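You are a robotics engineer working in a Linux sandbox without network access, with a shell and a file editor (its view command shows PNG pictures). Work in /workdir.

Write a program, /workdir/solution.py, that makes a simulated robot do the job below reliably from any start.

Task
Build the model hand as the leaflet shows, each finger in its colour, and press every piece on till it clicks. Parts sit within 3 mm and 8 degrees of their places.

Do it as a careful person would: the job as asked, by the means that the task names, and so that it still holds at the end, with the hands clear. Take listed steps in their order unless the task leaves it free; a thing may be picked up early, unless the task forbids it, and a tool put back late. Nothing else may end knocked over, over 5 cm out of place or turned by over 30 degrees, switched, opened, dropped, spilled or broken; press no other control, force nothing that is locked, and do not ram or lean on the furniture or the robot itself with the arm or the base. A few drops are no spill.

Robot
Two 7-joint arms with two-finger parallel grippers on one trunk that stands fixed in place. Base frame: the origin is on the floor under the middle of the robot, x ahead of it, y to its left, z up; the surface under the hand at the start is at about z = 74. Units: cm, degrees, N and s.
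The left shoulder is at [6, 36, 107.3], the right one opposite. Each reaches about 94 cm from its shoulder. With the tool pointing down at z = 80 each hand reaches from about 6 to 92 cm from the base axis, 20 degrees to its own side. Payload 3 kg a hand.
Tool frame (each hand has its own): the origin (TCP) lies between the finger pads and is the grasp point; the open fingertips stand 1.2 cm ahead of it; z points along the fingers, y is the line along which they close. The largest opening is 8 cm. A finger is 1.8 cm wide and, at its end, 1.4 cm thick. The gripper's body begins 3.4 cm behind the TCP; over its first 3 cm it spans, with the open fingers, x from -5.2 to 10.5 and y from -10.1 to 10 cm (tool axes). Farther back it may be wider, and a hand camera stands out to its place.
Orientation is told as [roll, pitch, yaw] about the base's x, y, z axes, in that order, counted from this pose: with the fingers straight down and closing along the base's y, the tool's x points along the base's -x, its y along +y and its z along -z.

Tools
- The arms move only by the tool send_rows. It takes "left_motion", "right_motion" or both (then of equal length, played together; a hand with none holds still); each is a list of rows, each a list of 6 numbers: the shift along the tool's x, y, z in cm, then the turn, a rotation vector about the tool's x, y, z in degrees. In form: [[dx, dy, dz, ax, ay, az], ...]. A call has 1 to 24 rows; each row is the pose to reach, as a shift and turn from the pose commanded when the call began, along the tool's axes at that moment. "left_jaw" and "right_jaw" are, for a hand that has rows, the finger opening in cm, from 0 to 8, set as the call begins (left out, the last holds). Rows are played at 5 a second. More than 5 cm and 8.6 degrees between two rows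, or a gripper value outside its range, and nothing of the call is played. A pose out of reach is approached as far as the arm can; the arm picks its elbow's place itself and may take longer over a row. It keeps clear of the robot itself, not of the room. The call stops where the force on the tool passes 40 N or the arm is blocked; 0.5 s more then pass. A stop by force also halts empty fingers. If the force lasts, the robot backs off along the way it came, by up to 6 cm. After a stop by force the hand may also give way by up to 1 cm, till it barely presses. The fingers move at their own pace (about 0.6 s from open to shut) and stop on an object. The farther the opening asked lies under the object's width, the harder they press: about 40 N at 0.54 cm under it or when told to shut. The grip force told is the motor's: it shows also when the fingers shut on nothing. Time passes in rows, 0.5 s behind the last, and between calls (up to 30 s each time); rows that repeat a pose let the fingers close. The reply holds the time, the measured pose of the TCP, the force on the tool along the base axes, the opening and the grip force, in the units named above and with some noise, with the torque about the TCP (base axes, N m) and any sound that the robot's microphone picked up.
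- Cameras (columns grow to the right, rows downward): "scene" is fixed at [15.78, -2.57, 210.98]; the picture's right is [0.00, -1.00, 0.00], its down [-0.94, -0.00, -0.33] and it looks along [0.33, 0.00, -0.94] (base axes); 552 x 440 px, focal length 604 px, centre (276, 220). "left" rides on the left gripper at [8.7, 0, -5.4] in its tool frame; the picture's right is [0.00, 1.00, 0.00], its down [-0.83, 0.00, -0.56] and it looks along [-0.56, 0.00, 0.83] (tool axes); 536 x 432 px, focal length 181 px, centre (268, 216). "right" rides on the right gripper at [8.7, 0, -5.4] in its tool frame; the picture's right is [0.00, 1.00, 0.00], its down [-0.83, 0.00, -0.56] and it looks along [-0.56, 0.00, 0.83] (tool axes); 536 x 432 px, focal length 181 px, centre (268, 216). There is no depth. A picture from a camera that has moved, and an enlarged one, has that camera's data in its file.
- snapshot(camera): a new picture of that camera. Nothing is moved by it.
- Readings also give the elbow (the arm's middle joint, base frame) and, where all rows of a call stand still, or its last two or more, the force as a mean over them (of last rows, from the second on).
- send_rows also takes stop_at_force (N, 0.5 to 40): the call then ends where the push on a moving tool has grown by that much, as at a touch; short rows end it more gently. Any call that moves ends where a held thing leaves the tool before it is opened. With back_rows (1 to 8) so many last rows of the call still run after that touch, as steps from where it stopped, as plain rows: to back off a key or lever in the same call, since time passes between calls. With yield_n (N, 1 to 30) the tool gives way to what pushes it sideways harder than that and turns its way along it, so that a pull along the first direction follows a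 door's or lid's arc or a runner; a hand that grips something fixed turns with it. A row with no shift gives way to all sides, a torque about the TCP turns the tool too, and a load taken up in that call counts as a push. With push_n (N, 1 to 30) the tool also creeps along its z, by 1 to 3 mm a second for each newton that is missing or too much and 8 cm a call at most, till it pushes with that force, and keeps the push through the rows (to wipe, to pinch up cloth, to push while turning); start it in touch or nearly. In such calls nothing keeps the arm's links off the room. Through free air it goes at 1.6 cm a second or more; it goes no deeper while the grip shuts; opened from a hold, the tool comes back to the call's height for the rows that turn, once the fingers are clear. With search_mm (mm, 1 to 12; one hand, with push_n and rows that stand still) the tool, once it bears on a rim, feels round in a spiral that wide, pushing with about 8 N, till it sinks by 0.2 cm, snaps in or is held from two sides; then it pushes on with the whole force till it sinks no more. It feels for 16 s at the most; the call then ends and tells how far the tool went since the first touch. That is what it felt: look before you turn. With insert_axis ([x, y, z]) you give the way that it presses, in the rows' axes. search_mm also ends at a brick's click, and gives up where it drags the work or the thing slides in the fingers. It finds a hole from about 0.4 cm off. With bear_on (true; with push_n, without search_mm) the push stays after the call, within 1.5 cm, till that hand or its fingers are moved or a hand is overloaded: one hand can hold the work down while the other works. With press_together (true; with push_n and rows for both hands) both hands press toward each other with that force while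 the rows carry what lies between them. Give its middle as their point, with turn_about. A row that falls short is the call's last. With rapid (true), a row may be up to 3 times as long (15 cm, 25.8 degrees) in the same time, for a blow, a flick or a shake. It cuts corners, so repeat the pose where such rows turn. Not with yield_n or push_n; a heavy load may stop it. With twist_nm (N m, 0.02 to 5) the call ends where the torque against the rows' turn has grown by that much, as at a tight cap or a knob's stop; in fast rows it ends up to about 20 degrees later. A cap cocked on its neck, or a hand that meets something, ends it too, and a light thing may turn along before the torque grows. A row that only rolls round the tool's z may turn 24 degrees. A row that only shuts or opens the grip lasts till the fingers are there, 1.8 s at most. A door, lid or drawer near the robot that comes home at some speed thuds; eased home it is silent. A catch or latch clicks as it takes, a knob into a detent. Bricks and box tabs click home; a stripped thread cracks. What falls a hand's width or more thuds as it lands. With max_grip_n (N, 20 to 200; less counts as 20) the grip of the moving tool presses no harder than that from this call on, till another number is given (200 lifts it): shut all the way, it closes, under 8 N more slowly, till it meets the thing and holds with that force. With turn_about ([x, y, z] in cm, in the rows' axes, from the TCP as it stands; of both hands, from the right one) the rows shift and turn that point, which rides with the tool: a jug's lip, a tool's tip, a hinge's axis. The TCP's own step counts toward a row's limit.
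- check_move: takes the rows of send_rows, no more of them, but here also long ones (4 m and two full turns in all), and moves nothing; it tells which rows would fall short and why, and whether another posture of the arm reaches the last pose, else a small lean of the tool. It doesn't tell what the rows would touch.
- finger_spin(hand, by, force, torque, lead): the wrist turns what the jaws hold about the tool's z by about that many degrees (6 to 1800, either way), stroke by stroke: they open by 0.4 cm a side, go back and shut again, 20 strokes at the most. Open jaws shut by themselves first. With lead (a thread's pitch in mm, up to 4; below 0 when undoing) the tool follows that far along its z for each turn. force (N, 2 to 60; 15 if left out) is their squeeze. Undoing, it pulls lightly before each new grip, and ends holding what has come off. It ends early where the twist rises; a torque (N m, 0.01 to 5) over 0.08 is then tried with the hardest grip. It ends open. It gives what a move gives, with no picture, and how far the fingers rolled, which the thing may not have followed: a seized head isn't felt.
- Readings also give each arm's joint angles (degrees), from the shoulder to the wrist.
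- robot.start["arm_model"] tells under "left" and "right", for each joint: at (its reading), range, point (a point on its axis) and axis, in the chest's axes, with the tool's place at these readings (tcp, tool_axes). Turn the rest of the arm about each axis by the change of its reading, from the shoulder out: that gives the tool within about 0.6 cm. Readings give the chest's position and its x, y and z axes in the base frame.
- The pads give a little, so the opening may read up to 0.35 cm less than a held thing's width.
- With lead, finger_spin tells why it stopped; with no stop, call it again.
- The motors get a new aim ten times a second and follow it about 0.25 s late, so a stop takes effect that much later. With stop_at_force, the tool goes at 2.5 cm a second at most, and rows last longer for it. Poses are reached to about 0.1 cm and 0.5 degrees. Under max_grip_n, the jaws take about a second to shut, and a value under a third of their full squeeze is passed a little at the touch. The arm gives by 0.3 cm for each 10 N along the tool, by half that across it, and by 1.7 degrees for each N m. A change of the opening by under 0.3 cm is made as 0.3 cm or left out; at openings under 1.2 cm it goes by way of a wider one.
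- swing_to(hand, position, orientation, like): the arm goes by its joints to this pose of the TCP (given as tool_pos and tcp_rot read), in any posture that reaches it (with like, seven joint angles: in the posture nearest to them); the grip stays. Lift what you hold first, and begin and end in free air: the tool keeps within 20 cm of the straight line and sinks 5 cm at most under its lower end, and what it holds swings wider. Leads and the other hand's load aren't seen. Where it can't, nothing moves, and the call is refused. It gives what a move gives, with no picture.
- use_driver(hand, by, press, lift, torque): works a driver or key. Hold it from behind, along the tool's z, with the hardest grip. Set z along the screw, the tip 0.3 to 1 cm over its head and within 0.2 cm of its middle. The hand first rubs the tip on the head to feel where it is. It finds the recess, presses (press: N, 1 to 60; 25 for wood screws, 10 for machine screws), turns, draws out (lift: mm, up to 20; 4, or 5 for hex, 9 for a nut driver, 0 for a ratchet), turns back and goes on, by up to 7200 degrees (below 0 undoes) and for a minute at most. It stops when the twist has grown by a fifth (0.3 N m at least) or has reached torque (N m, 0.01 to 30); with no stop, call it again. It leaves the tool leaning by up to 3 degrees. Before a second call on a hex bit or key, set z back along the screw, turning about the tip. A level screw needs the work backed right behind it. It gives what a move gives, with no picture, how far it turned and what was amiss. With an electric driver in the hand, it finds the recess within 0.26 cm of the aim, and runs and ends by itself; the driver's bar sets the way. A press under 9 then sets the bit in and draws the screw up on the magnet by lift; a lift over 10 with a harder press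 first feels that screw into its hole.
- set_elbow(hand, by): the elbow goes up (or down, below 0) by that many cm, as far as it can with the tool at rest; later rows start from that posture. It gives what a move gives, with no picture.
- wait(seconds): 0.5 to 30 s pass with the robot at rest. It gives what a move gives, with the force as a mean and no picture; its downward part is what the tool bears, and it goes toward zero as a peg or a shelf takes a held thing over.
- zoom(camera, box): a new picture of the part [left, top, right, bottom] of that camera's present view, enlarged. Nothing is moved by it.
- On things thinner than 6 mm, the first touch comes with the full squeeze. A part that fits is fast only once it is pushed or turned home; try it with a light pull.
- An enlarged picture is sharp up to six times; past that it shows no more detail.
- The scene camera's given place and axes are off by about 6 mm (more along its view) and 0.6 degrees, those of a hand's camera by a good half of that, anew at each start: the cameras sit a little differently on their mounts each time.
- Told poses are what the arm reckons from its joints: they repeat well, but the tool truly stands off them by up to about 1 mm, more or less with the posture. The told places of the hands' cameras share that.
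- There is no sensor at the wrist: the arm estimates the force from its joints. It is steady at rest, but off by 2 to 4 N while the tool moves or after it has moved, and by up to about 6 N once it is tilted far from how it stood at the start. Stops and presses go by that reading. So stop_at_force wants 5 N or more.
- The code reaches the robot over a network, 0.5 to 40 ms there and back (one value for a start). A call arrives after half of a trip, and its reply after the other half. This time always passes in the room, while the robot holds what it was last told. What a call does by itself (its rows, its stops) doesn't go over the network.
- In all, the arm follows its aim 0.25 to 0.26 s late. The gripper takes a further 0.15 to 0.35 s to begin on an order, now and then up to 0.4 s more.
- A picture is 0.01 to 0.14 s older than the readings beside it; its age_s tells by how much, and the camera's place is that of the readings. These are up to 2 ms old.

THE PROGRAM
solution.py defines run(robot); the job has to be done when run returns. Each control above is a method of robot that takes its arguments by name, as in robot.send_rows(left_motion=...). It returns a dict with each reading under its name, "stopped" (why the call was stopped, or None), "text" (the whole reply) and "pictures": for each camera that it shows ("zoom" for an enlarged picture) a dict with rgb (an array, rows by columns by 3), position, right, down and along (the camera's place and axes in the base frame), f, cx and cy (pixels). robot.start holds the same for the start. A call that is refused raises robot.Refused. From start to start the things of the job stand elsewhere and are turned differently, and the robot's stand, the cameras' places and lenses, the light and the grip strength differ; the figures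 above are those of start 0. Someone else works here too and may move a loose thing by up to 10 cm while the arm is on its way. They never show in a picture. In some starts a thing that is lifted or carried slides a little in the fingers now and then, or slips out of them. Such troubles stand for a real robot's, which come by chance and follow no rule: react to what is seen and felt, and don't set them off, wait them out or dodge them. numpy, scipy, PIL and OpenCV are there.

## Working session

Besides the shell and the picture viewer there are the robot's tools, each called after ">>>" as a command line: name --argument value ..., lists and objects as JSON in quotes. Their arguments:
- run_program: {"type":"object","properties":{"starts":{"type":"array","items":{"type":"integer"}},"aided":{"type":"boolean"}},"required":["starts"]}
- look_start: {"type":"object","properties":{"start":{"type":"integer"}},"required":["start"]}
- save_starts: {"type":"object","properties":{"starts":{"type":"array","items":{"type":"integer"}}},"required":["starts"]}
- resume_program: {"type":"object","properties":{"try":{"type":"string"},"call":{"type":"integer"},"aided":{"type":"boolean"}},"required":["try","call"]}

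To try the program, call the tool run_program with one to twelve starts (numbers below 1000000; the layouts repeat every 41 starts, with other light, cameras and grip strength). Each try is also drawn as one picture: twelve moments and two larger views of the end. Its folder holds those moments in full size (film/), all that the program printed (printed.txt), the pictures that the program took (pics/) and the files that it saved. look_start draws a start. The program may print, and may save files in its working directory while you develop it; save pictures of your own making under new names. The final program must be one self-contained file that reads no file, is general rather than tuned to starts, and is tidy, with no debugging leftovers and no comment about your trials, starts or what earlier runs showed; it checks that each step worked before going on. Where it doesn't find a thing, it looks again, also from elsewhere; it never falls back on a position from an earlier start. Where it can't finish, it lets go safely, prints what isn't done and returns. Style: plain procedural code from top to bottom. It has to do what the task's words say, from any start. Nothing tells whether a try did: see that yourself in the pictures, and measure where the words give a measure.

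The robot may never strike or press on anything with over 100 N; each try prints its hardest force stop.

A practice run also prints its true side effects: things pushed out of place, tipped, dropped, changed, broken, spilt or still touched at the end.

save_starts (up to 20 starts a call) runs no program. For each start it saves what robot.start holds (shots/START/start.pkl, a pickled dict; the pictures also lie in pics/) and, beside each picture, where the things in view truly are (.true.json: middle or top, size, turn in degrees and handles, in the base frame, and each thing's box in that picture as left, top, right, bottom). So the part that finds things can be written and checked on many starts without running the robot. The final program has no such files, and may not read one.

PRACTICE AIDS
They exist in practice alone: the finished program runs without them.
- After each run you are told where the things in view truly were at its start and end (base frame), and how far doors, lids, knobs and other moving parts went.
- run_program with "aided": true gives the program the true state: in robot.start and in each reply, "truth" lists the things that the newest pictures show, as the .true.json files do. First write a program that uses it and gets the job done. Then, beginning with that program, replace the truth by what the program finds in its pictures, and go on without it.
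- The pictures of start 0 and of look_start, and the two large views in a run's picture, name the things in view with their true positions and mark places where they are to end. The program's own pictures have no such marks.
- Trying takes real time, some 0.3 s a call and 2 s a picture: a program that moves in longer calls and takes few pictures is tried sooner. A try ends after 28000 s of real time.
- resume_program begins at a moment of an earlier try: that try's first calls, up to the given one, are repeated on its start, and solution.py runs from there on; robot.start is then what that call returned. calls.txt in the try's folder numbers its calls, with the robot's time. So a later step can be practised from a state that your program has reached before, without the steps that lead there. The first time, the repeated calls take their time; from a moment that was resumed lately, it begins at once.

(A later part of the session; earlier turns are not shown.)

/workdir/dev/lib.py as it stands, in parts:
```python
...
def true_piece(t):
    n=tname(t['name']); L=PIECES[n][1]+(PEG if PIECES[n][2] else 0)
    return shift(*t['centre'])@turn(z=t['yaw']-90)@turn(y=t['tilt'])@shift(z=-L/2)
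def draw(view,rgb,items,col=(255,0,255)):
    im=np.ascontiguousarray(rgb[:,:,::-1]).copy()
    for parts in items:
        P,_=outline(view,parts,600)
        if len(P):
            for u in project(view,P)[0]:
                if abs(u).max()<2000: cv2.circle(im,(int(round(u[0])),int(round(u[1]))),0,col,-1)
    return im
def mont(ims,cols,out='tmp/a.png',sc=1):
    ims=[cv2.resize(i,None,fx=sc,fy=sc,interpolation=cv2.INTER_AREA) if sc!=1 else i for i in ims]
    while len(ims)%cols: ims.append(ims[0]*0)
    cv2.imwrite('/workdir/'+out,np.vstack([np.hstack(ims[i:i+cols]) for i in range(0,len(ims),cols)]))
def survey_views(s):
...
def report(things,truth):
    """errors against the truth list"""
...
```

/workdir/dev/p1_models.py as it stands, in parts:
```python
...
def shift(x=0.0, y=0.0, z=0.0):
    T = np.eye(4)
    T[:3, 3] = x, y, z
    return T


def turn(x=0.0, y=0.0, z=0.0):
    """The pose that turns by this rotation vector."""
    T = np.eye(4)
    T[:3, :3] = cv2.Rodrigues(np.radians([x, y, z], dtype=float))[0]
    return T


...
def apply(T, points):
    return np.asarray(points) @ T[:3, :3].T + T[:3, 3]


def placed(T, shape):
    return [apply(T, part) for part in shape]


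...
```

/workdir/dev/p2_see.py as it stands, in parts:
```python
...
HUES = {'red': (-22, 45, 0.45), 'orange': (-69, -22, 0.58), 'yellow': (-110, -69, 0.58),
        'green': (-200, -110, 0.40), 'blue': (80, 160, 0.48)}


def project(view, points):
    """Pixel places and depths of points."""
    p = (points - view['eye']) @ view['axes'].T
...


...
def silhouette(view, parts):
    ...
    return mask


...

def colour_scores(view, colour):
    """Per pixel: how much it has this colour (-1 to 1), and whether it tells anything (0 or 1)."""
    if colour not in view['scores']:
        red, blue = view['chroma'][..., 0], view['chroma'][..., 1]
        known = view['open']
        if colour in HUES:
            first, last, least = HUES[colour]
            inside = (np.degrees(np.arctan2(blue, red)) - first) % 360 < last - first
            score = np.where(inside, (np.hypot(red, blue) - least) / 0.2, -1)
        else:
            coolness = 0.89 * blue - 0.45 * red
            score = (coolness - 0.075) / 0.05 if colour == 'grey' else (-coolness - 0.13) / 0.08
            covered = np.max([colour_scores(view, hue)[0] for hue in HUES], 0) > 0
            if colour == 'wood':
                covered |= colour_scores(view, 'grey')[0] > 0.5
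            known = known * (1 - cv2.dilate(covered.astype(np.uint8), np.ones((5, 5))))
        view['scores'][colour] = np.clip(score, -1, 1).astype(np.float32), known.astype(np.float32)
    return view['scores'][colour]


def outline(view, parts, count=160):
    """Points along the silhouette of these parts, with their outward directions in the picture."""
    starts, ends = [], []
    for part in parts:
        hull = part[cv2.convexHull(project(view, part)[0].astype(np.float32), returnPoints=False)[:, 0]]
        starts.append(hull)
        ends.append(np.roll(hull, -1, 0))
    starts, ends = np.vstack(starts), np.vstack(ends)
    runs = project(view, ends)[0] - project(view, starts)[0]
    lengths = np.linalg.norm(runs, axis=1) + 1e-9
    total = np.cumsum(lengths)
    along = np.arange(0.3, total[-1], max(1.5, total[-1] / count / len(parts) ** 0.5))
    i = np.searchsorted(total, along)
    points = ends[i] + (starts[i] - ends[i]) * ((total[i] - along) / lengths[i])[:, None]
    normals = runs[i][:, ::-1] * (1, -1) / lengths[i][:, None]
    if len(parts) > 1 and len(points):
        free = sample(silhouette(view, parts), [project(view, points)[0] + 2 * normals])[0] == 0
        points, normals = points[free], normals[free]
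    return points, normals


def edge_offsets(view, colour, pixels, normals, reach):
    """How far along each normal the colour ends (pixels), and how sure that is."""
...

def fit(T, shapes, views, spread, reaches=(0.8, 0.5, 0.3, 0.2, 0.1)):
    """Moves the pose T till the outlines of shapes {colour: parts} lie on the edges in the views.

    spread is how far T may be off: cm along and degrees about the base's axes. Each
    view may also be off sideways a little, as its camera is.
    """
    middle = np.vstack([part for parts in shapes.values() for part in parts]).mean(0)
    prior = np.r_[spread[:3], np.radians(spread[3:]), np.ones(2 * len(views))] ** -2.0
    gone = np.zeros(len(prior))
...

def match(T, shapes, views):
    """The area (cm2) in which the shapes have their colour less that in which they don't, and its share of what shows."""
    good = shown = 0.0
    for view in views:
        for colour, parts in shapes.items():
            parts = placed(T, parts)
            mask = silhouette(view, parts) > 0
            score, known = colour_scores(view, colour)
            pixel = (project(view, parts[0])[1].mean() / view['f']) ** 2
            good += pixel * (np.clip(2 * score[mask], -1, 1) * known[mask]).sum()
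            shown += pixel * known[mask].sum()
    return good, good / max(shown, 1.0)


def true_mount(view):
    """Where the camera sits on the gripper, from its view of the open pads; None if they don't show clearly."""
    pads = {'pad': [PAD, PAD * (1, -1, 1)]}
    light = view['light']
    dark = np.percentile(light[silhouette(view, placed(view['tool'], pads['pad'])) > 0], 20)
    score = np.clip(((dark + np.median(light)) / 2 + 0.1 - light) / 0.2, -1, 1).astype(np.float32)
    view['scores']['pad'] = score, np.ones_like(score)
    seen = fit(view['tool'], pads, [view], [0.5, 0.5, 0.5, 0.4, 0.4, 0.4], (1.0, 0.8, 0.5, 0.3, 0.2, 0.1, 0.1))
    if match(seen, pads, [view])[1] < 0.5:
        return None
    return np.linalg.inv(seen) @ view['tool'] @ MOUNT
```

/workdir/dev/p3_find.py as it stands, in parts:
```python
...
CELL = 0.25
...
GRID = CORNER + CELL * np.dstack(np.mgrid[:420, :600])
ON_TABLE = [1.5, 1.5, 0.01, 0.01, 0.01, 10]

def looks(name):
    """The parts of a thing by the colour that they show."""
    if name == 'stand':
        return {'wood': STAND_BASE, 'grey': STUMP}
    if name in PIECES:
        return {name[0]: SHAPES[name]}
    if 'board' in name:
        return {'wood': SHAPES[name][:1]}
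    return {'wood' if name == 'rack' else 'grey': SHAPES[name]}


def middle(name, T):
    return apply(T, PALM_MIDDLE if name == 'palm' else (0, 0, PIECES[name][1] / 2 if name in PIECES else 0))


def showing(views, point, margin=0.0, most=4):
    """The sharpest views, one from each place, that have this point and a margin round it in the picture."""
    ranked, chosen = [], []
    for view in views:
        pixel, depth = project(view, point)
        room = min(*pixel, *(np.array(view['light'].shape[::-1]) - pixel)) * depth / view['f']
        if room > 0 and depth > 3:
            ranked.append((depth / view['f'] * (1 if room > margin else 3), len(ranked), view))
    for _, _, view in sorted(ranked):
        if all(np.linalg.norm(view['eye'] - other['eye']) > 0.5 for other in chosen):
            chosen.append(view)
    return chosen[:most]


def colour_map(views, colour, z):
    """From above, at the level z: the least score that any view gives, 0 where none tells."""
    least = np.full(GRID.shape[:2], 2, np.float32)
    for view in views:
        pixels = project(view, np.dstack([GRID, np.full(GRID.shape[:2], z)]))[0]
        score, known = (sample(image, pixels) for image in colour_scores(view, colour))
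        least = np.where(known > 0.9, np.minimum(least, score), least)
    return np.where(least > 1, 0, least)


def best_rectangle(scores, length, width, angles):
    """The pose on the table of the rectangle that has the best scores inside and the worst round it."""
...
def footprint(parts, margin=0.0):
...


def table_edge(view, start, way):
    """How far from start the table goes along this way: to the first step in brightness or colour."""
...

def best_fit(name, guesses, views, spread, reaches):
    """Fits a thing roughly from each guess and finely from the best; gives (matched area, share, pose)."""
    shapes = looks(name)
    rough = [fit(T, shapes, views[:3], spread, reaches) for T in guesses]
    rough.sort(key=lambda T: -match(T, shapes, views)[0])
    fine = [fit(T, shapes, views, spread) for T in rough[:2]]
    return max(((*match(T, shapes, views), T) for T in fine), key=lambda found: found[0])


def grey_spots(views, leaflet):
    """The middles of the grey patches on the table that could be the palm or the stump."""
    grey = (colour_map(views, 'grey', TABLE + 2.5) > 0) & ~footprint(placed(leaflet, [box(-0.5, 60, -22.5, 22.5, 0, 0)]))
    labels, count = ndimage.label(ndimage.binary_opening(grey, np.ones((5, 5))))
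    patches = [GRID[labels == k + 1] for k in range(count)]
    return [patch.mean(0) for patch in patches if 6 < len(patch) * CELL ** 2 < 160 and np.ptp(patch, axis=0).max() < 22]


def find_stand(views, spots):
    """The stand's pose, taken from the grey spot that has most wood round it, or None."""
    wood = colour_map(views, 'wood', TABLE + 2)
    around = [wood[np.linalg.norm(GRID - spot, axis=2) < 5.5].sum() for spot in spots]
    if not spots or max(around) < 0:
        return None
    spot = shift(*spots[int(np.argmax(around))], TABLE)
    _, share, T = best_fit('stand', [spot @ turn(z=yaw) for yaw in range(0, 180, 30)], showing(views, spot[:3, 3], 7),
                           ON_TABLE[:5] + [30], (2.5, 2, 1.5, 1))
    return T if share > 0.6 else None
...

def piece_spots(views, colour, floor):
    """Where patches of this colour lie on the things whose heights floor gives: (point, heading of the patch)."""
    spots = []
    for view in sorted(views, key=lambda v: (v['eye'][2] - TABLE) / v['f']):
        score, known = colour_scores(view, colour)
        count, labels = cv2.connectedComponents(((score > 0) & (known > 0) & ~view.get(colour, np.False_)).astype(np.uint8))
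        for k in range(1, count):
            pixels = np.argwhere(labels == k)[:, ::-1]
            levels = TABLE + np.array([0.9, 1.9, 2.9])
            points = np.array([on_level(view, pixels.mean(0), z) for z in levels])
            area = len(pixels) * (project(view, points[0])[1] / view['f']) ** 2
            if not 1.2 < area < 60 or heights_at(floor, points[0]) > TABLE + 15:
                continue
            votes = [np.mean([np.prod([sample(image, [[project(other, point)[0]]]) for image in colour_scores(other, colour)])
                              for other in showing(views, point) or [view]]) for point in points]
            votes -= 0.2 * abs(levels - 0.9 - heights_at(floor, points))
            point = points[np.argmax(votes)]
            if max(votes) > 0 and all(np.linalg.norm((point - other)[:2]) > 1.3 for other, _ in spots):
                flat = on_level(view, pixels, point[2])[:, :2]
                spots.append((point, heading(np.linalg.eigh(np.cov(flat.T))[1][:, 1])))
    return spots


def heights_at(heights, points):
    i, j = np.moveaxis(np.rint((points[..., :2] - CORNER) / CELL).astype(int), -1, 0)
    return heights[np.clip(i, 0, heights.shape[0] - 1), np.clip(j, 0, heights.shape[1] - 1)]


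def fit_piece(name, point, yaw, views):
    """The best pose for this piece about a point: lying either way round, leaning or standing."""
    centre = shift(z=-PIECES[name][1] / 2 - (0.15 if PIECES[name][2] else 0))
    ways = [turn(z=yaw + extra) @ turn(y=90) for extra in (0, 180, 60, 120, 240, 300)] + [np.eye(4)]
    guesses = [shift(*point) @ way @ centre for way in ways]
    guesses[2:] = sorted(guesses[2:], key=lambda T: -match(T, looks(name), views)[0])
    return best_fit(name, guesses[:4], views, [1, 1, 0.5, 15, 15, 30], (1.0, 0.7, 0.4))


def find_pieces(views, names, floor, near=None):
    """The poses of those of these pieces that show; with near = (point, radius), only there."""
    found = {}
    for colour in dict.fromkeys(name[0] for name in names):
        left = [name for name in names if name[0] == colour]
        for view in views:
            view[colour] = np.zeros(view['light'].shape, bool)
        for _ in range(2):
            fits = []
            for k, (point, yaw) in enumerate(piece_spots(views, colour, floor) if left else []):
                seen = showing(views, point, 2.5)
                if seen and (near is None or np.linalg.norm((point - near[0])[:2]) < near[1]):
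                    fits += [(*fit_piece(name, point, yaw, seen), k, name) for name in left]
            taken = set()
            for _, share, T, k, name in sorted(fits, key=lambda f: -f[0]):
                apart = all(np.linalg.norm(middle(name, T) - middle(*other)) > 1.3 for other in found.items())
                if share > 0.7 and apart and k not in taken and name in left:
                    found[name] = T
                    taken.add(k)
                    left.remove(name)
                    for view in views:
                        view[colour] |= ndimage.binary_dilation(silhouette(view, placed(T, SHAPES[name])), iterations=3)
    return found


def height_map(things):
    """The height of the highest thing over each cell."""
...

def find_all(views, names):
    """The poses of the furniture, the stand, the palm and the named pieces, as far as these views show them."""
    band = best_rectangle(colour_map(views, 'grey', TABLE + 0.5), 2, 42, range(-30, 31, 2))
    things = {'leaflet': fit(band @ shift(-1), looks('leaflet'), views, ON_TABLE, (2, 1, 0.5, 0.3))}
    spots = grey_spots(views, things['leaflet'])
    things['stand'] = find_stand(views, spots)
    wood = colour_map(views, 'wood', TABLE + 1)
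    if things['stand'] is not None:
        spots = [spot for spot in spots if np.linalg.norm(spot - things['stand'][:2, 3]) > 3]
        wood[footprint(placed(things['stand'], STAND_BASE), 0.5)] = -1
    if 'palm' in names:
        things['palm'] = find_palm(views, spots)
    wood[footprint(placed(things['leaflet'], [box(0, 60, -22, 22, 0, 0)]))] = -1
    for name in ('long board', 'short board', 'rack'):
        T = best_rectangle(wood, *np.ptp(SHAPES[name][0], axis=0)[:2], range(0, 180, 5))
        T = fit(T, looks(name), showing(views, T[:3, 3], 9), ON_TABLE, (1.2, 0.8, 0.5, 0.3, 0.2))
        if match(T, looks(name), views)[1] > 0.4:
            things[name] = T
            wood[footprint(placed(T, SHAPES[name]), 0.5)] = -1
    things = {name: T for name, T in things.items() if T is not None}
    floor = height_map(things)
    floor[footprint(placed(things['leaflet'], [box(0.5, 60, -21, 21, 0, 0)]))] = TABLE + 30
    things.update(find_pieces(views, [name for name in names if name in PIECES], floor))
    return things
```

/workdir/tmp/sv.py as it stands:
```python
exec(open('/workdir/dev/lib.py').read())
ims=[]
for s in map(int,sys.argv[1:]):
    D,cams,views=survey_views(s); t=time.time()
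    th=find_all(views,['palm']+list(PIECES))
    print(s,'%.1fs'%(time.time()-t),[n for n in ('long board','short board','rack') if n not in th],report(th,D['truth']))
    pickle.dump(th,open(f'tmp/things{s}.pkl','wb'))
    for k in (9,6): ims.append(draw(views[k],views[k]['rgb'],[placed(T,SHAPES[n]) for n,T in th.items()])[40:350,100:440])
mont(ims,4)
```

View /workdir/tmp/a.png

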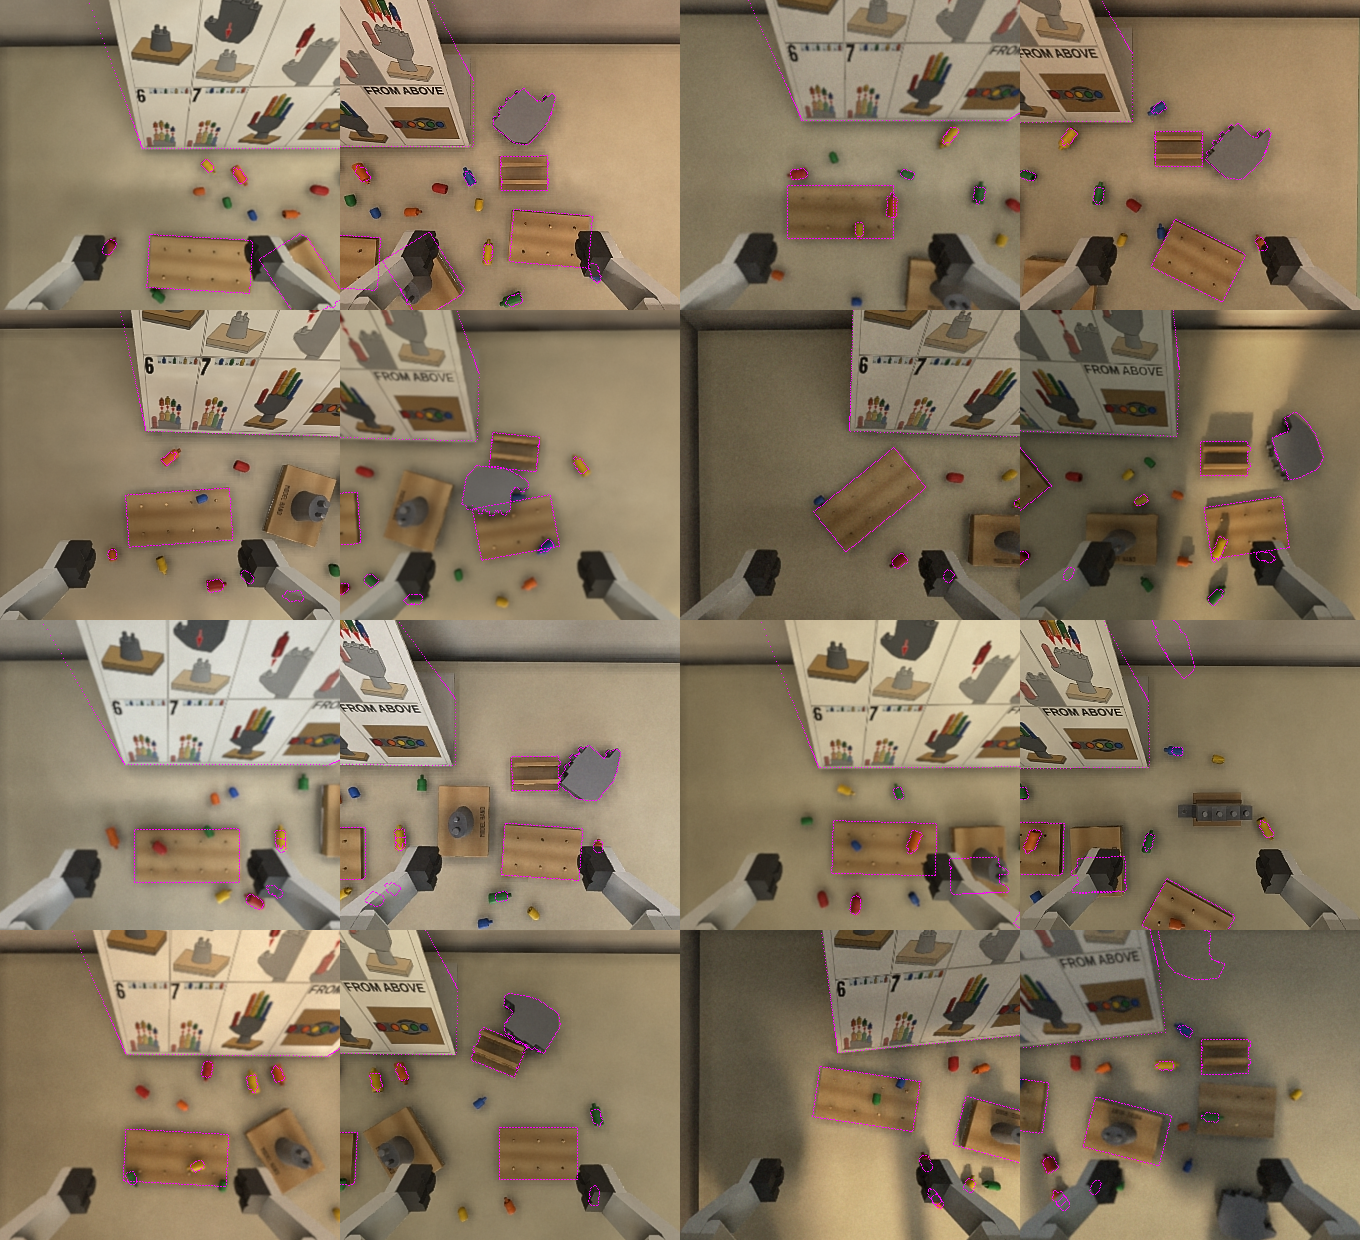

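```bash
cd /workdir; python - <<'E'
s=open('dev/p2_see.py').read()
a=s.index('def colour_scores'); b=s.index('def outline')
s=s[:a]+'''def against_table(view):
    """Coolness and brightness of each pixel over those of the table round it, which sun and shade tint."""
    both = np.dstack([view['chroma'] @ COOL, view['light']])
    plain = ((np.linalg.norm(view['chroma'], axis=2) < 0.17) & (view['open'] > 0))[::8, ::8]
    half = max(6, int(13 / 8 * view['f'] / max(15, view['eye'][2] - TABLE)))
    ground = np.zeros((9, 11, 2), np.float32)
    for i, j in np.ndindex(9, 11):
        window = np.s_[max(0, 6 * i + 3 - half):6 * i + 3 + half, max(0, 6 * j + 3 - half):6 * j + 3 + half]
        values = both[::8, ::8][window][plain[window]]
        ground[i, j] = np.median(values, 0) if len(values) > 10 else (0, np.median(view['light'][::8, ::8]))
    return np.moveaxis(both - cv2.resize(ground, both.shape[1::-1]), 2, 0)


def colour_scores(view, colour):
    """Per pixel: how much it has this colour (-1 to 1), and whether it tells anything (0 or 1)."""
    scores = view['scores']
    if colour in HUES and colour not in scores:
        red, blue = view['chroma'][..., 0], view['chroma'][..., 1]
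        first, last, least = HUES[colour]
        inside = (np.degrees(np.arctan2(blue, red)) - first) % 360 < last - first
        scores[colour] = np.where(inside, np.clip((np.hypot(red, blue) - least) / 0.2, -1, 1), -1), view['open']
    elif colour not in scores:
        coloured = np.max([colour_scores(view, hue)[0] for hue in HUES], 0) > 0
        cool, light = against_table(view)
        grey = (cool - 0.1 * np.clip(light, -1.2, 0.5) - 0.1) / 0.05
        wood = (-cool - 0.12 * np.clip(light, -0.4, 0.6) - 0.15) / 0.08
        white = (view['chroma'] @ COOL - 0.07) / 0.05
        for key, score, covered in (('grey', grey, coloured), ('white', white, coloured), ('wood', wood, coloured | (grey > 1))):
            scores[key] = np.clip(score, -1, 1), view['open'] * (1 - cv2.dilate(covered.astype(np.uint8), np.ones((5, 5))))
    return scores[colour]


'''+s[b:]
s=s.replace("""'blue': (80, 160, 0.48)}
""","""'blue': (80, 160, 0.48)}
COOL = np.array([-0.45, 0.89], np.float32)
""")
a=s.index('def fit('); b=s.index('def true_mount')
s=s[:a]+'''def match(T, shapes, views):
    """The area (cm2) in which the shapes have their colour less that in which they don't, and its share of what shows."""
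    good = shown = 0.0
    for view in views:
        for colour, parts in shapes.items():
            parts = placed(T, parts)
            mask = silhouette(view, parts) > 0
            score, known = colour_scores(view, colour)
            pixel = (project(view, parts[0])[1].mean() / view['f']) ** 2
            good += pixel * (np.clip(2 * score[mask], -1, 1) * known[mask]).sum()
            shown += pixel * known[mask].sum()
    return good, good / max(shown, 1.0)


def fit(T, shapes, views, spread, reaches=(0.8, 0.5, 0.3, 0.2, 0.1)):
    """Moves the pose T till the outlines of shapes {colour: parts} lie on the edges in the views.

    spread is how far T may be off: cm along and degrees about the base's axes. Each view may
    also be off sideways a little, the more the farther away. Gives (area, share, pose) as matched.
    """
    middle = np.vstack([part for parts in shapes.values() for part in parts]).mean(0)
    play = [0.03 + 0.008 * max(0, np.linalg.norm(view['eye'] - apply(T, middle)) - 10) for view in views]
    prior = np.r_[spread[:3], np.radians(spread[3:]), np.repeat(play, 2)] ** -2.0
    gone = np.zeros(len(prior))
    eased = views
    for reach in reaches:
        centre = apply(T, middle)
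        normal, pull = np.diag(prior), -prior * gone
        for k, view in enumerate(eased):
            for colour, parts in shapes.items():
                points, normals = outline(view, placed(T, parts))
                if len(points) < 4:
                    continue
                pixels, depth = project(view, points)
                pixel = depth.mean() / view['f']
                offsets, sure = edge_offsets(view, colour, pixels, normals, max(2.0, reach / pixel))
                errors = offsets * depth / view['f']
                slant = (normals * (pixels - view['centre'])).sum(1) / view['f']
                push = normals @ view['axes'][:2] - slant[:, None] * view['axes'][2]
                J = np.zeros((len(points), len(prior)))
                J[:, :3], J[:, 3:6], J[:, 6 + 2 * k:8 + 2 * k] = push, np.cross(points - centre, push), normals
                weight = sure / (1 + (errors / max(0.4 * reach, pixel)) ** 2) * 40 / max(40, len(points))
                weight /= (0.015 + pixel + 0.1 * reach) ** 2
                normal += J.T @ (J * weight[:, None])
                pull += J.T @ (errors * weight)
        step = np.linalg.solve(normal, pull)
        gone += step
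        T = shift(*(centre + step[:3])) @ turn(*np.degrees(step[3:6])) @ shift(*-centre) @ T
        eased = [dict(view, eye=view['eye'] - slip @ view['axes'][:2]) for view, slip in zip(views, gone[6:].reshape(-1, 2))]
    return *match(T, shapes, eased), T


'''+s[b:]
s=s.replace('''    seen = fit(view['tool'], pads, [view], [0.5, 0.5, 0.5, 0.4, 0.4, 0.4], (1.0, 0.8, 0.5, 0.3, 0.2, 0.1, 0.1))
    if match(seen, pads, [view])[1] < 0.5:
        return None
    return np.linalg.inv(seen) @ view['tool'] @ MOUNT
''','''    _, share, seen = fit(view['tool'], pads, [view], [1, 1, 1, 0.4, 0.4, 0.4], (1.0, 0.8, 0.5, 0.3, 0.2, 0.1, 0.1))
    return np.linalg.inv(seen) @ view['tool'] @ MOUNT if share > 0.5 else None
''')
open('dev/p2_see.py','w').write(s)
s=open('dev/p3_find.py').read()
a=s.index('def looks'); b=s.index('def middle')
s=s[:a]+'''def looks(name):
    """The parts of a thing that show its outline, by their colour."""
    if name in PIECES:
        return {name[0]: SHAPES[name]}
    if name in ('palm', 'leaflet', 'rack'):
        return {{'palm': 'grey', 'leaflet': 'white', 'rack': 'wood'}[name]: SHAPES[name]}
    return {'wood': SHAPES[name][:1]}


'''+s[b:]
a=s.index('def best_fit'); b=s.index('def piece_spots')
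s=s[:a]+'''def best_fit(name, guesses, views, spread, reaches):
    """Fits a thing roughly from each guess and finely from the best two; gives (area, share, pose)."""
    rough = sorted((fit(T, looks(name), views[:3], spread, reaches) for T in guesses), key=lambda found: -found[0])
    return max((fit(T, looks(name), views, spread) for _, _, T in rough[:2]), key=lambda found: found[0])


def find_palm(views, free):
    """The palm's pose, lying on either face or upright on a grey patch within the free cells, or None."""
    labels, count = ndimage.label(ndimage.binary_opening((colour_map(views, 'grey', TABLE + 2.5) > 0) & free, np.ones((5, 5))))
    found = []
    for patch in (GRID[labels == k + 1] for k in range(count)):
        spot = patch.mean(0)
        seen = showing(views, np.r_[spot, TABLE + 2], 7)
        if not seen or not 8 < len(patch) * CELL ** 2 < 250:
            continue
        guesses = [shift(*spot, TABLE + z) @ turn(z=yaw) @ turn(x=tilt) @ shift(*-PALM_MIDDLE)
                   for z, tilt in ((1.4, 90), (1.4, -90), (4.8, 0)) for yaw in range(0, 360, 30)]
        guesses.sort(key=lambda T: -match(T, looks('palm'), seen)[0])
        area, share, T = best_fit('palm', guesses[:14], seen, [2, 2, 0.7, 8, 8, 25], (2, 1.5, 1, 0.7))
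        halo = match(T @ shift(*PALM_MIDDLE) @ np.diag([1.3, 1.6, 1.3, 1]) @ shift(*-PALM_MIDDLE), looks('palm'), seen)[0]
        if share > 0.6 and halo < area:
            found.append((share + (area - halo) / area, T))
    return max(found, key=lambda f: f[0], default=(0, None))[1]


'''+s[b:]
a=s.index('def find_all')
s=s[:a]+'''def find_all(views, names, edges):
    """The poses of the leaflet, the wooden things and the named parts, as far as these views show them."""
    free = (GRID[..., 0] > edges['near']) & (GRID[..., 1] < edges['left']) & (GRID[..., 1] > edges['right'])
    band = best_rectangle(colour_map(views, 'white', TABLE + 0.5), 2, 42, range(-30, 31, 2))
    things = {'leaflet': fit(band @ shift(-1), looks('leaflet'), views, ON_TABLE, (2, 1, 0.5, 0.3))[2]}
    free &= ~footprint(placed(things['leaflet'], [box(0, 60, -21.5, 21.5, 0, 0)]))
    for name in ('long board', 'short board', 'stand', 'rack'):
        length, width, top = np.ptp(SHAPES[name][0], axis=0)
        T = best_rectangle(np.where(free, colour_map(views, 'wood', TABLE + top), -1), length, width, range(0, 180, 5))
        _, share, T = fit(T, looks(name), showing(views, T[:3, 3], 9), ON_TABLE, (1.2, 0.8, 0.5, 0.3, 0.2))
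        if share > 0.4:
            things[name] = T
            if name != 'rack':
                wooden = footprint(placed(T, SHAPES[name]), 0.3)
                free, bare = free & ~wooden, free
    return things
'''
a=s.index('def find_all')
s=s[:a]+'''def find_all(views, names, edges):
    """The poses of the leaflet, the wooden things and the named parts, as far as these views show them."""
    band = best_rectangle(colour_map(views, 'white', TABLE + 0.5), 2, 42, range(-30, 31, 2))
    things = {'leaflet': fit(band @ shift(-1), looks('leaflet'), views, ON_TABLE, (2, 1, 0.5, 0.3))[2]}
    table = open_table(edges, things['leaflet'])
    free = table.copy()
    for name in ('long board', 'short board', 'stand', 'rack'):
        length, width, top = np.ptp(SHAPES[name][0], axis=0)
        T = best_rectangle(np.where(free, colour_map(views, 'wood', TABLE + top), -1), length, width, range(0, 180, 5))
        _, share, T = fit(T, looks(name), showing(views, T[:3, 3], 9), ON_TABLE, (1.2, 0.8, 0.5, 0.3, 0.2))
        if share > 0.4:
            things[name] = T
            free &= ~footprint(placed(T, SHAPES[name]), 0.3)
    if 'palm' in names:
        stump = footprint(placed(things['stand'], STUMP), 0.5) if 'stand' in things else False
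        palm = find_palm(views, table & ~stump)
        if palm is not None:
            things['palm'] = palm
    floor = np.where(table, height_map(things), TABLE + 30)
    things.update(find_pieces(views, [name for name in names if name in PIECES], floor))
    return things
'''
s=s.replace('def best_fit','''def open_table(edges, leaflet):
    """The cells of the table, without those behind the leaflet."""
    inside = (GRID[..., 0] > edges['near']) & (GRID[..., 1] < edges['left']) & (GRID[..., 1] > edges['right'])
    return inside & ~footprint(placed(leaflet, [box(0.3, 60, -21.5, 21.5, 0, 0)]))


def best_fit''')
s=s.replace("def heights_at(heights, points):","@@")
a=s.index('@@'); b=s.index('def fit_piece'); blk=s[a:b].replace('@@','def heights_at(heights, points):'); s=s[:a]+s[b:]
s=s.replace('def piece_spots',blk+'def piece_spots')
open('dev/p3_find.py','w').write(s)
s=open('tmp/sv.py').read()
s=s.replace("th=find_all(views,['palm']+list(PIECES))","""edges={'near':40-table_edge(views[0],(40,-22,74),(-1,0,0)),'left':44+table_edge(views[3],(52,44,74),(0,1,0)),'right':-44-table_edge(views[0],(52,-44,74),(0,-1,0))}
    th=find_all(views,['palm']+list(PIECES),edges); th_e=edges""").replace("report(th,D['truth']))","list(edges.values()),report(th,D['truth'])[:700])").replace("list(edges.values())","np.array(list(edges.values()))").replace("pickle.dump(th,","pickle.dump((th,edges),")
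open('tmp/sv.py','w').write(s)
E
python tmp/sv.py 0 1 3 5 7 8 12 14 18 24 30 31
```

```text
0 4.6s [] [ 21.5   57.75 -61.75] stand [-0.02 -0.01] -0.1 | palm [ 0.1  -0.16 -0.14] yaw -0.1 tilt 92.5/90 | MISSING ('red', 'tip') | MISSING ('orange', 'knuckle') | orange middle [ 7.99 10.67  0.5 ] a121 t88/89 | MISSING ('orange', 'tip') | MISSING ('yellow', 'knuckle') | yellow middle [-18.02 -31.88   0.78] a48 t90/89 | yellow tip [ 8.23 30.07  0.53] a51 t96/92 | MISSING ('green', 'knuckle') | green middle [ -1.31 -47.85   0.42] a67 t99/89 | green tip [-20.32 -32.48   0.59] a83 t94/92 | MISSING ('blue', 'knuckle') | blue middle [19.59 25.32  0.78] a32 t90/89 | blue tip [-12.51 -44.71   0.36] a147 t88/93
1 4.0s [] [ 26.75  63.25 -57.  ] stand [ 0.05 -0.06] 0.1 | palm [0.12 0.04 0.16] yaw -0.0 tilt 91.9/90 | MISSING ('red', 'knuckle') | red tip [ 5.89 42.72  0.68] a43 t91/92 | MISSING ('orange', 'middle') | orange tip [  6.51 -72.79   0.19] a43 t91/92 | MISSING ('yellow', 'tip') | MISSING ('green', 'knuckle') | green middle [ -4.25 -14.63   0.39] a102 t91/89 | green tip [ -3.35 -14.56   0.33] a45 t82/92 | MISSING ('blue', 'knuckle') | blue middle [24.59  0.63  0.4 ] a112 t99/89 | blue tip [ 14.21 -36.8    0.44] a101 t86/93
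3 4.0s [] [ 26.5   58.5  -61.75] stand [-0.    0.05] 0.5 | palm [ 0.12  0.05 -0.22] yaw 0.2 tilt 82.6/84 | MISSING ('red', 'knuckle') | red tip [-23.87   5.54   0.34] a27 t96/92 | MISSING ('orange', 'knuckle') | orange middle [24.97 47.47 -0.08] a169 t93/89 | orange tip [-0.14 -0.01  0.11] a70 t26/92 | MISSING ('yellow', 'knuckle') | yellow middle [ 20.45 -59.81   0.21] a14 t89/89 | MISSING ('yellow', 'tip') | green knuckle [-0.01  0.07 -0.58] a0 t90/90 | MISSING ('green', 'middle') | green tip [-0.99 17.77  0.28] a34 t94/92 | MISSING ('blue', 'knuckle') | blue middle [-9.93 -5.01  1.11] a145 t95/90 | MISSING ('blue', 'tip')
5 4.5s [] [ 27.  53. -67.] stand [ 0.33 -0.16] 0.7 | palm [ 0.45 -0.06  0.06] yaw 0.3 tilt 87.2/90 | MISSING ('red', 'knuckle') | red tip [-16.68  10.83   0.63] a43 t86/92 | MISSING ('orange', 'knuckle') | orange middle [-14.28  40.84   0.39] a156 t80/89 | MISSING ('orange', 'tip') | yellow knuckle [0.23 0.12 0.72] a3 t93/90 | MISSING ('yellow', 'middle') | yellow tip [-5.13 -2.76  0.7 ] a12 t95/92 | MISSING ('green', 'knuckle') | green middle [ -1.81 -14.49   0.81] a82 t88/89 | MISSING ('green', 'tip') | blue knuckle [0.25 0.23 0.26] a64 t25/89 | MISSING ('blue', 'tip')
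7 4.4s [] [ 21.5   58.   -61.75] stand [ 0.24 -0.26] 0.3 | palm [-0.18 -0.    0.  ] yaw 0.6 tilt 86.5/87 | MISSING ('orange', 'knuckle') | orange middle [ 1.66 73.84  0.43] a159 t96/89 | orange tip [ -9.82 -53.9   -0.31] a20 t77/92 | MISSING ('yellow', 'knuckle') | yellow middle [ 12.09 -11.41   0.35] a63 t89/89 | yellow tip [14.45 27.39  0.72] a42 t86/92 | MISSING ('green', 'knuckle') | green middle [-23.26 -15.7    0.64] a75 t77/89 | green tip [  9.17 -19.22  -0.39] a31 t92/92 | MISSING ('blue', 'middle') | MISSING ('blue', 'tip')
8 4.3s [] [ 21.5  58.  -61.5] stand [-0.01  0.09] -0.2 | palm [-0.08  0.09 -0.1 ] yaw -0.5 tilt 2.7/0 | MISSING ('red', 'knuckle') | red tip [-1.11 -6.91  0.52] a26 t90/92 | MISSING ('orange', 'middle') | orange tip [-0.27 -0.18  0.01] a164 t75/92 | MISSING ('yellow', 'knuckle') | yellow middle [ -7.97 -60.31   0.33] a142 t92/89 | yellow tip [-6.46 51.24  0.19] a10 t98/92 | MISSING ('green', 'middle') | green tip [  5.48 -18.59   0.43] a105 t88/92 | MISSING ('blue', 'knuckle') | blue middle [ 30.13 -28.1    0.44] a117 t74/89 | MISSING ('blue', 'tip')
12 4.0s [] [ 26.25  58.5  -61.5 ] stand [-0.14  0.16] -0.2 | palm [-0.14  0.12  0.29] yaw 0.4 tilt 76.7/86 | MISSING ('red', 'knuckle') | red tip [  3.91 -13.24   0.54] a117 t89/92 | MISSING ('orange', 'knuckle') | orange middle [26.72 22.06  0.36] a6 t87/89 | MISSING ('orange', 'tip') | MISSING ('yellow', 'knuckle') | yellow middle [ 16.23 -11.78  -0.58] a88 t91/89 | yellow tip [10.07 28.79  1.47] a87 t107/92 | MISSING ('green', 'knuckle') | green middle [ 11.85 -68.87  -0.53] a9 t96/89 | green tip [ 1.44 17.88  0.54] a38 t91/92 | blue knuckle [-0.04 -0.3  -0.97] a9 t80/89 | MISSING ('blue', 'middle') | MISSING ('blue', 'tip')
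14 4.7s [] [ 31.75  53.25 -66.25] stand [  4.09 -22.02] 10.6 | palm [-0.91  1.69  0.8 ] yaw -89.9 tilt 89.0/90 | MISSING ('red', 'knuckle') | red tip [-20.29   5.65   0.74] a159 t88/92 | MISSING ('orange', 'middle') | MISSING ('orange', 'tip') | MISSING ('yellow', 'knuckle') | yellow middle [ 23.89 -14.13   0.77] a73 t82/89 | yellow tip [-18.37  41.78   0.61] a26 t88/92 | MISSING ('green', 'knuckle') | green middle [ 13.74 -19.17   1.45] a173 t84/89 | green tip [-17.72 -23.78  -0.21] a92 t94/92 | MISSING ('blue', 'knuckle') | blue middle [27.62  1.13  0.52] a85 t95/89 | MISSING ('blue', 'tip')
18 4.5s [] [ 26.75  53.5  -67.  ] stand [ 0.01 -0.06] 0.1 | palm [0.04 0.06 0.05] yaw 0.4 tilt 1.6/0 | MISSING ('red', 'knuckle') | red tip [-17.73   2.53  -0.57] a14 t97/92 | MISSING ('orange', 'knuckle') | MISSING ('orange', 'middle') | orange tip [-23.16  20.65   0.26] a59 t101/130 | MISSING ('yellow', 'knuckle') | yellow middle [-32.63 -42.38   0.29] a131 t85/89 | yellow tip [ 8.06 26.74  0.2 ] a144 t95/92 | MISSING ('green', 'knuckle') | green middle [ 14.67 -41.08   0.38] a145 t89/89 | green tip [-11.65  33.67   0.3 ] a65 t90/92 | MISSING ('blue', 'knuckle') | blue middle [ -4.85 -18.78   0.81] a128 t81/89 | MISSING ('blue', 'tip')
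24 3.8s [] [ 21.5   68.25 -52.  ] stand [-0.19 -0.01] -0.5 | palm [-0.18  0.09 -0.21] yaw 1.4 tilt 90.1/90 | MISSING ('red', 'knuckle') | red tip [-15.77  12.44   1.41] a116 t94/92 | MISSING ('orange', 'knuckle') | orange middle [20.79 24.73  0.13] a110 t85/88 | orange tip [ 3.2  -1.04  0.25] a174 t87/92 | MISSING ('yellow', 'knuckle') | yellow middle [ 37.44 -24.6    0.26] a11 t91/89 | yellow tip [-24.93   5.67   0.26] a134 t86/92 | MISSING ('green', 'knuckle') | green middle [-23.26 -26.39   0.48] a10 t81/89 | green tip [ 23.7  -22.58  -0.72] a51 t93/92 | MISSING ('blue', 'knuckle') | blue middle [-15.16  -6.88   0.27] a176 t88/89 | MISSING ('blue', 'tip')
30 3.9s ['rack'] [ 21.75  58.75 -61.75] stand [0.07 0.18] -0.3 | MISSING palm | MISSING ('orange', 'knuckle') | orange middle [-1.12  6.36  0.51] a81 t85/89 | orange tip [  9.76 -36.85   0.31] a140 t89/92 | MISSING ('yellow', 'middle') | yellow tip [-4.4  33.9   0.48] a117 t88/92 | MISSING ('green', 'knuckle') | green middle [ 14.13 -47.4   -0.68] a137 t97/89 | green tip [-1.78 -6.25  0.5 ] a78 t87/92 | MISSING ('blue', 'knuckle') | blue middle [ 3.91 11.3   0.13] a174 t93/89 | blue tip [ 18.51 -63.61   0.41] a13 t83/93
31 4.1s [] [ 21.25  63.   -57.  ] stand [-0.48 -0.03] 0.1 | MISSING palm | MISSING ('red', 'knuckle') | red tip [27.58 13.48  0.44] a141 t88/92 | MISSING ('orange', 'knuckle') | orange middle [14.07  9.24  0.23] a115 t90/89 | orange tip [-15.75 -23.99   0.24] a120 t85/92 | MISSING ('yellow', 'knuckle') | yellow middle [ -0.84 -17.14   0.36] a156 t91/89 | yellow tip [ 8.48 33.7   0.47] a91 t84/92 | MISSING ('green', 'knuckle') | green middle [ -6.13 -10.16   0.32] a166 t92/89 | green tip [25.12  4.92  0.37] a38 t88/92 | MISSING ('blue', 'knuckle') | blue middle [  6.1  -10.19  -0.03] a86 t86/0
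```

```bash
cd /workdir; cat > tmp/w.py <<'E'
exec(open('/workdir/dev/lib.py').read())
D,cams,views=survey_views(0); t=D['truth']['green knuckle joint']; T=true_piece(t)
seen=showing(views,np.array(t['centre']),2.5); print([(v['f'],v['eye']) for v in seen]); ims=[]
for n in (('green','knuckle'),('green','middle')):
    a,sh,F=fit_piece(n,np.array(t['centre']),t['yaw']-90,seen); print(n,a,sh,F[:3,3],F[:3,2],[match(F,looks(n),[v]) for v in seen])
    for v in seen:
        u=project(v,F[:3,3])[0].astype(int); sc=np.dstack([(colour_scores(v,'green')[0]*127+128).astype(np.uint8)]*3)
        im=np.pad(draw(v,sc,[placed(F,SHAPES[n])]),((50,50),(50,50),(0,0)))[u[1]:u[1]+100,u[0]:u[0]+100]; ims.append(cv2.resize(im,(300,300),interpolation=0))
mont(ims,len(seen))
E
python tmp/w.py
```

```text
[(181.4, array([ 76.37,  22.18, 111.91])), (181.4, array([ 47.93, -22.08, 112.05])), (181.4, array([ 75.98, -22.11, 112.01])), (181.4, array([ 48.27,  22.43, 112.1 ]))]
('green', 'knuckle') 21.476375939689532 0.4673963790795351 [ 51.15 -24.84  74.79] [-0.35  0.94  0.03] [(np.float64(4.6403074858277575), np.float64(0.3185415158326598)), (np.float64(4.424420937851688), np.float64(0.4861745481137877)), (np.float64(5.1703955603285925), np.float64(0.48761594248007967)), (np.float64(3.695096896069308), np.float64(0.3187999864564325))]
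('green', 'middle') 24.03646889280208 0.7665544170049569 [ 49.97 -21.55  75.31] [ 0.47 -0.88  0.11] [(np.float64(7.528369559132567), np.float64(0.7656662365621771)), (np.float64(4.267578414618027), np.float64(0.7300023965902261)), (np.float64(4.551605289017032), np.float64(0.6337576729910714)), (np.float64(5.567600610870623), np.float64(0.6490123694022878))]
```

View /workdir/tmp/a.png

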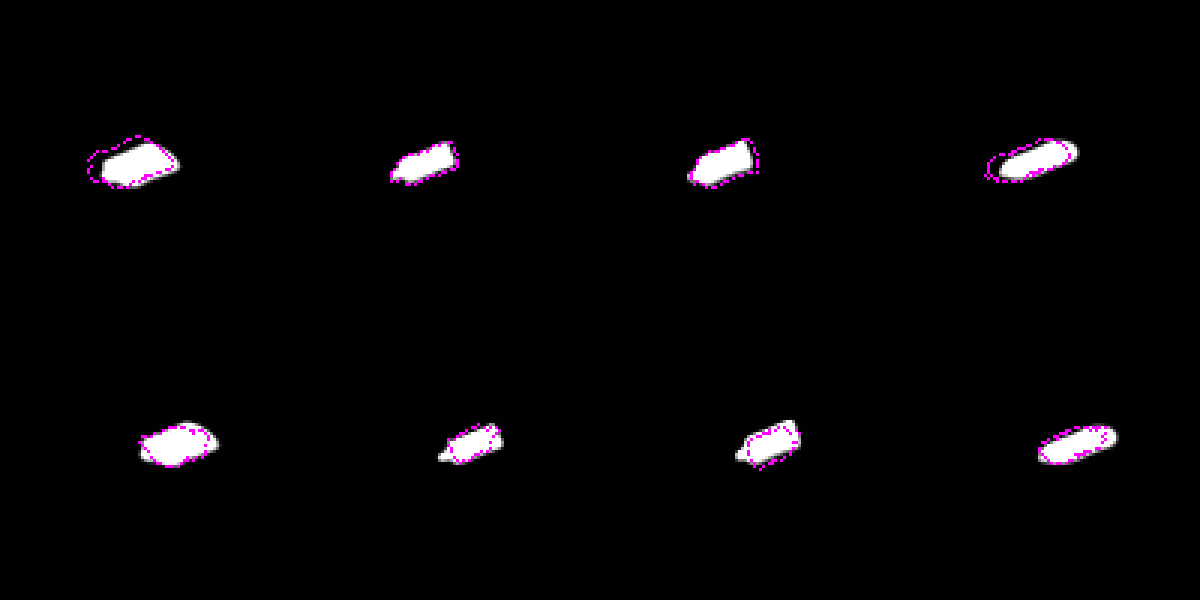

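```bash
cd /workdir; python - <<'E'
s=open('dev/p3_find.py').read()
a=s.index('def showing'); b=s.index('def colour_map')
s=s[:a]+'''def showing(views, point, size):
    """The sharpest views of a thing of this size at this point; a second from the same place only if the first cuts it off."""
    chosen, whole = [], []
    for view in sorted(views, key=lambda v: np.linalg.norm(point - v['eye']) / v['f']):
        pixel, depth = project(view, point)
        room = min(*pixel, *(np.array(view['light'].shape[::-1]) - pixel)) * depth / view['f']
        if room > -size / 4 and depth > 3 and all(np.linalg.norm(view['eye'] - eye) > 0.5 for eye in whole):
            chosen.append(view)
            whole += [view['eye']] * int(room > size / 2)
    return chosen[:4]


'''+s[b:]
s=s.replace("showing(views, np.r_[spot, TABLE + 2], 7)","showing(views, np.r_[spot, TABLE + 2], 14)").replace("showing(views, point) or","showing(views, point, 0) or").replace("showing(views, point, 2.5)","showing(views, point, 5)").replace("showing(views, T[:3, 3], 9)","showing(views, T[:3, 3], length)")
open('dev/p3_find.py','w').write(s)
s=open('dev/p2_see.py').read()
a=s.index('def match'); b=s.index('def fit(')
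s=s[:a]+'''def match(T, shapes, views):
    """The area (cm2) in which the shapes have their colour less that in which they don't, and its share of what shows.

    Views count by their sharpness.
    """
    good = shown = 0.0
    for colour, parts in shapes.items():
        parts = placed(T, parts)
        centre = np.vstack(parts).mean(0)
        weights = np.array([view['f'] / np.linalg.norm(centre - view['eye']) for view in views]) ** 2
        for view, weight in zip(views, weights / weights.max()):
            mask = cv2.erode(silhouette(view, parts), cv2.getStructuringElement(cv2.MORPH_CROSS, (3, 3))) > 0
            score, known = colour_scores(view, colour)
            pixel = weight * (project(view, centre)[1] / view['f']) ** 2
            good += pixel * (np.clip(2 * score[mask], -1, 1) * known[mask]).sum()
            shown += pixel * known[mask].sum()
    return good, good / max(shown, 1.0)


'''+s[b:]
open('dev/p2_see.py','w').write(s)
E
sed -i 's/\[:700\]/[:420]/' tmp/sv.py; python tmp/sv.py 0 1 3 5 7 8 12 14 18 24 30 31
```

```text
0 4.5s [] [ 21.5   57.75 -61.75] stand [-0.02 -0.01] -0.1 | palm [ 0.04 -0.06 -0.15] yaw 0.3 tilt 91.3/90 | green knuckle [-0.15  0.09 -0.59] a1 t89/90 | green middle [ -1.76 -46.93   0.67] a61 t94/89 | blue middle [-0.04 -0.17 -0.41] a12 t99/89
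1 4.2s [] [ 26.75  63.25 -57.  ] stand [ 0.05 -0.06] 0.1 | palm [0.11 0.   0.21] yaw 0.1 tilt 92.0/90 | orange tip [-0.04  0.46 -0.98] a5 t96/92 | green tip [ 0.27  0.29 -0.44] a12 t102/92 | blue knuckle [ 0.45 -0.09 -0.39] a0 t88/89
3 4.0s [] [ 26.5   58.5  -61.75] stand [0.12 0.11] 0.5 | palm [ 0.06  0.01 -0.1 ] yaw -4.0 tilt 103.2/84 | orange middle [-0.03 -0.25 -0.59] a9 t79/89 | orange tip [-0.12  0.12 -0.21] a17 t108/92 | yellow knuckle [ 0.2  -0.18 -0.94] a13 t102/90 | yellow middle [ 0.05  0.19 -0.59] a14 t102/89 | green knuckle [-0.01  0.07 -0.58] a0 t90/90 | blue knuckle [-0.15 -0.08 -0.61] a1 t88/89 | MISSING ('blue', 'middle') | blue tip [-0.05  0.2  -0.25] a11 t82/9
5 4.1s [] [ 27.  53. -67.] stand [ 0.32 -0.15] 0.7 | palm [ 0.46 -0.07  0.04] yaw 0.5 tilt 87.4/90 | orange tip [0.26 0.08 0.11] a10 t102/92 | yellow knuckle [0.27 0.11 0.64] a4 t94/90 | blue tip [0.03 0.04 0.05] a162 t106/90
7 4.2s [] [ 21.5   58.   -61.75] stand [ 0.3  -0.28] -0.1 | palm [-0.18 -0.    0.  ] yaw 0.6 tilt 86.5/87 | orange knuckle [ 0.34  0.19 -1.12] a10 t80/90 | orange middle [-0.13 -0.24 -0.57] a9 t97/89 | green knuckle [-0.1   0.05 -0.01] a174 t96/89
8 4.4s [] [ 21.5  58.  -61.5] stand [0.02 0.1 ] -0.1 | palm [-0.15  0.14 -0.15] yaw -0.4 tilt 2.8/0 | orange tip [-0.21 -0.01 -0.15] a17 t76/92 | yellow knuckle [-0.01 -0.07 -0.6 ] a3 t93/90 | yellow tip [-0.02 -0.12 -0.24] a27 t115/92
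12 4.0s [] [ 26.25  58.5  -61.5 ] stand [-0.09  0.17] 0.1 | palm [ 0.18 -0.07 -0.48] yaw -9.8 tilt 83.4/86 | orange knuckle [ 0.15  0.18 -0.62] a2 t87/90 | yellow tip [-0.18  0.12 -0.51] a6 t97/92 | green knuckle [-0.15 -0.15 -0.62] a10 t98/90 | blue knuckle [-0.04 -0.3  -0.97] a9 t80/89 | blue tip [-0.16  0.13  0.01] a14 t80/93
14 5.2s [] [ 31.75  53.25 -66.25] MISSING stand | palm [ 11.59 -31.65   4.07] yaw 111.3 tilt 11.3/90 | orange tip [-0.01  0.22  0.1 ] a23 t69/92 | yellow tip [ 0.13  0.14 -0.57] a23 t113/92
18 4.7s [] [ 26.75  53.5  -67.  ] stand [0.08 0.1 ] 0.1 | palm [0.04 0.06 0.05] yaw 0.4 tilt 1.6/0 | orange knuckle [-0.1   0.42 -0.63] a2 t91/90 | MISSING ('orange', 'middle') | orange tip [-0.02  0.13 -0.3 ] a18 t131/130 | yellow knuckle [ 0.06 -0.11 -0.54] a10 t99/90 | yellow tip [ 0.17  0.03 -0.53] a4 t95/92 | green knuckle [ 0.23  0.02 -0.56] a1 t89/90 | green middle [-0.14  0.28 -0.54] a6 t83/89 | blue knuckle [ 0.37 -0.37 -0.9 ] a2 t91/89 | bl
24 4.6s [] [ 21.5   68.25 -52.  ] stand [-0.24 -0.03] -0.4 | palm [-0.18  0.02 -0.31] yaw 0.3 tilt 89.9/90 | orange knuckle [-0.01  0.06 -0.72] a1 t90/90 | orange middle [-0.04 -0.06 -0.83] a7 t94/88 | orange tip [-0.07 -0.06 -0.7 ] a11 t81/92 | yellow knuckle [ 0.3  -0.23 -0.92] a1 t89/90 | yellow middle [-0.25 -0.02 -0.68] a1 t90/89 | green knuckle [-0.31 -0.2  -0.42] a3 t86/90 | green middle [-0.1   0.02 -0.58] a2 t87/89 | blue knuckle [-0.22 -0.4
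30 4.0s ['rack'] [ 21.75  58.75 -61.75] stand [0.03 0.2 ] -0.3 | MISSING palm | yellow tip [ 0.02 -0.2  -0.7 ] a11 t102/92 | green knuckle [ 0.31 -0.3  -0.41] a3 t87/90 | blue knuckle [ 0.25 -0.15 -0.57] a1 t88/89 | blue middle [ 0.03 -0.06 -0.12] a13 t101/89
31 4.1s [] [ 21.25  63.   -57.  ] stand [-0.25  0.09] 0.1 | palm [ 0.14 -0.05 -0.02] yaw 0.7 tilt 96.9/93 | orange knuckle [-0.05 -0.03 -0.58] a1 t88/90 | orange middle [-0.06 -0.17 -0.57] a9 t97/89 | green tip [-0.12 -0.13 -0.57] a2 t94/92 | blue knuckle [-0.04 -0.33 -0.17] a14 t102/89sol:537: DeprecationWarning: Bitwise inversion '~' on bool is deprecated and will be removed in Python 3.16. This returns the bitwise inversion of the underlying int object and is usually not what you expect from negating a bool. Use the 'not' operator for boolean negation or ~int(x) if you really want the bitwise inversion of the underlying int.
```

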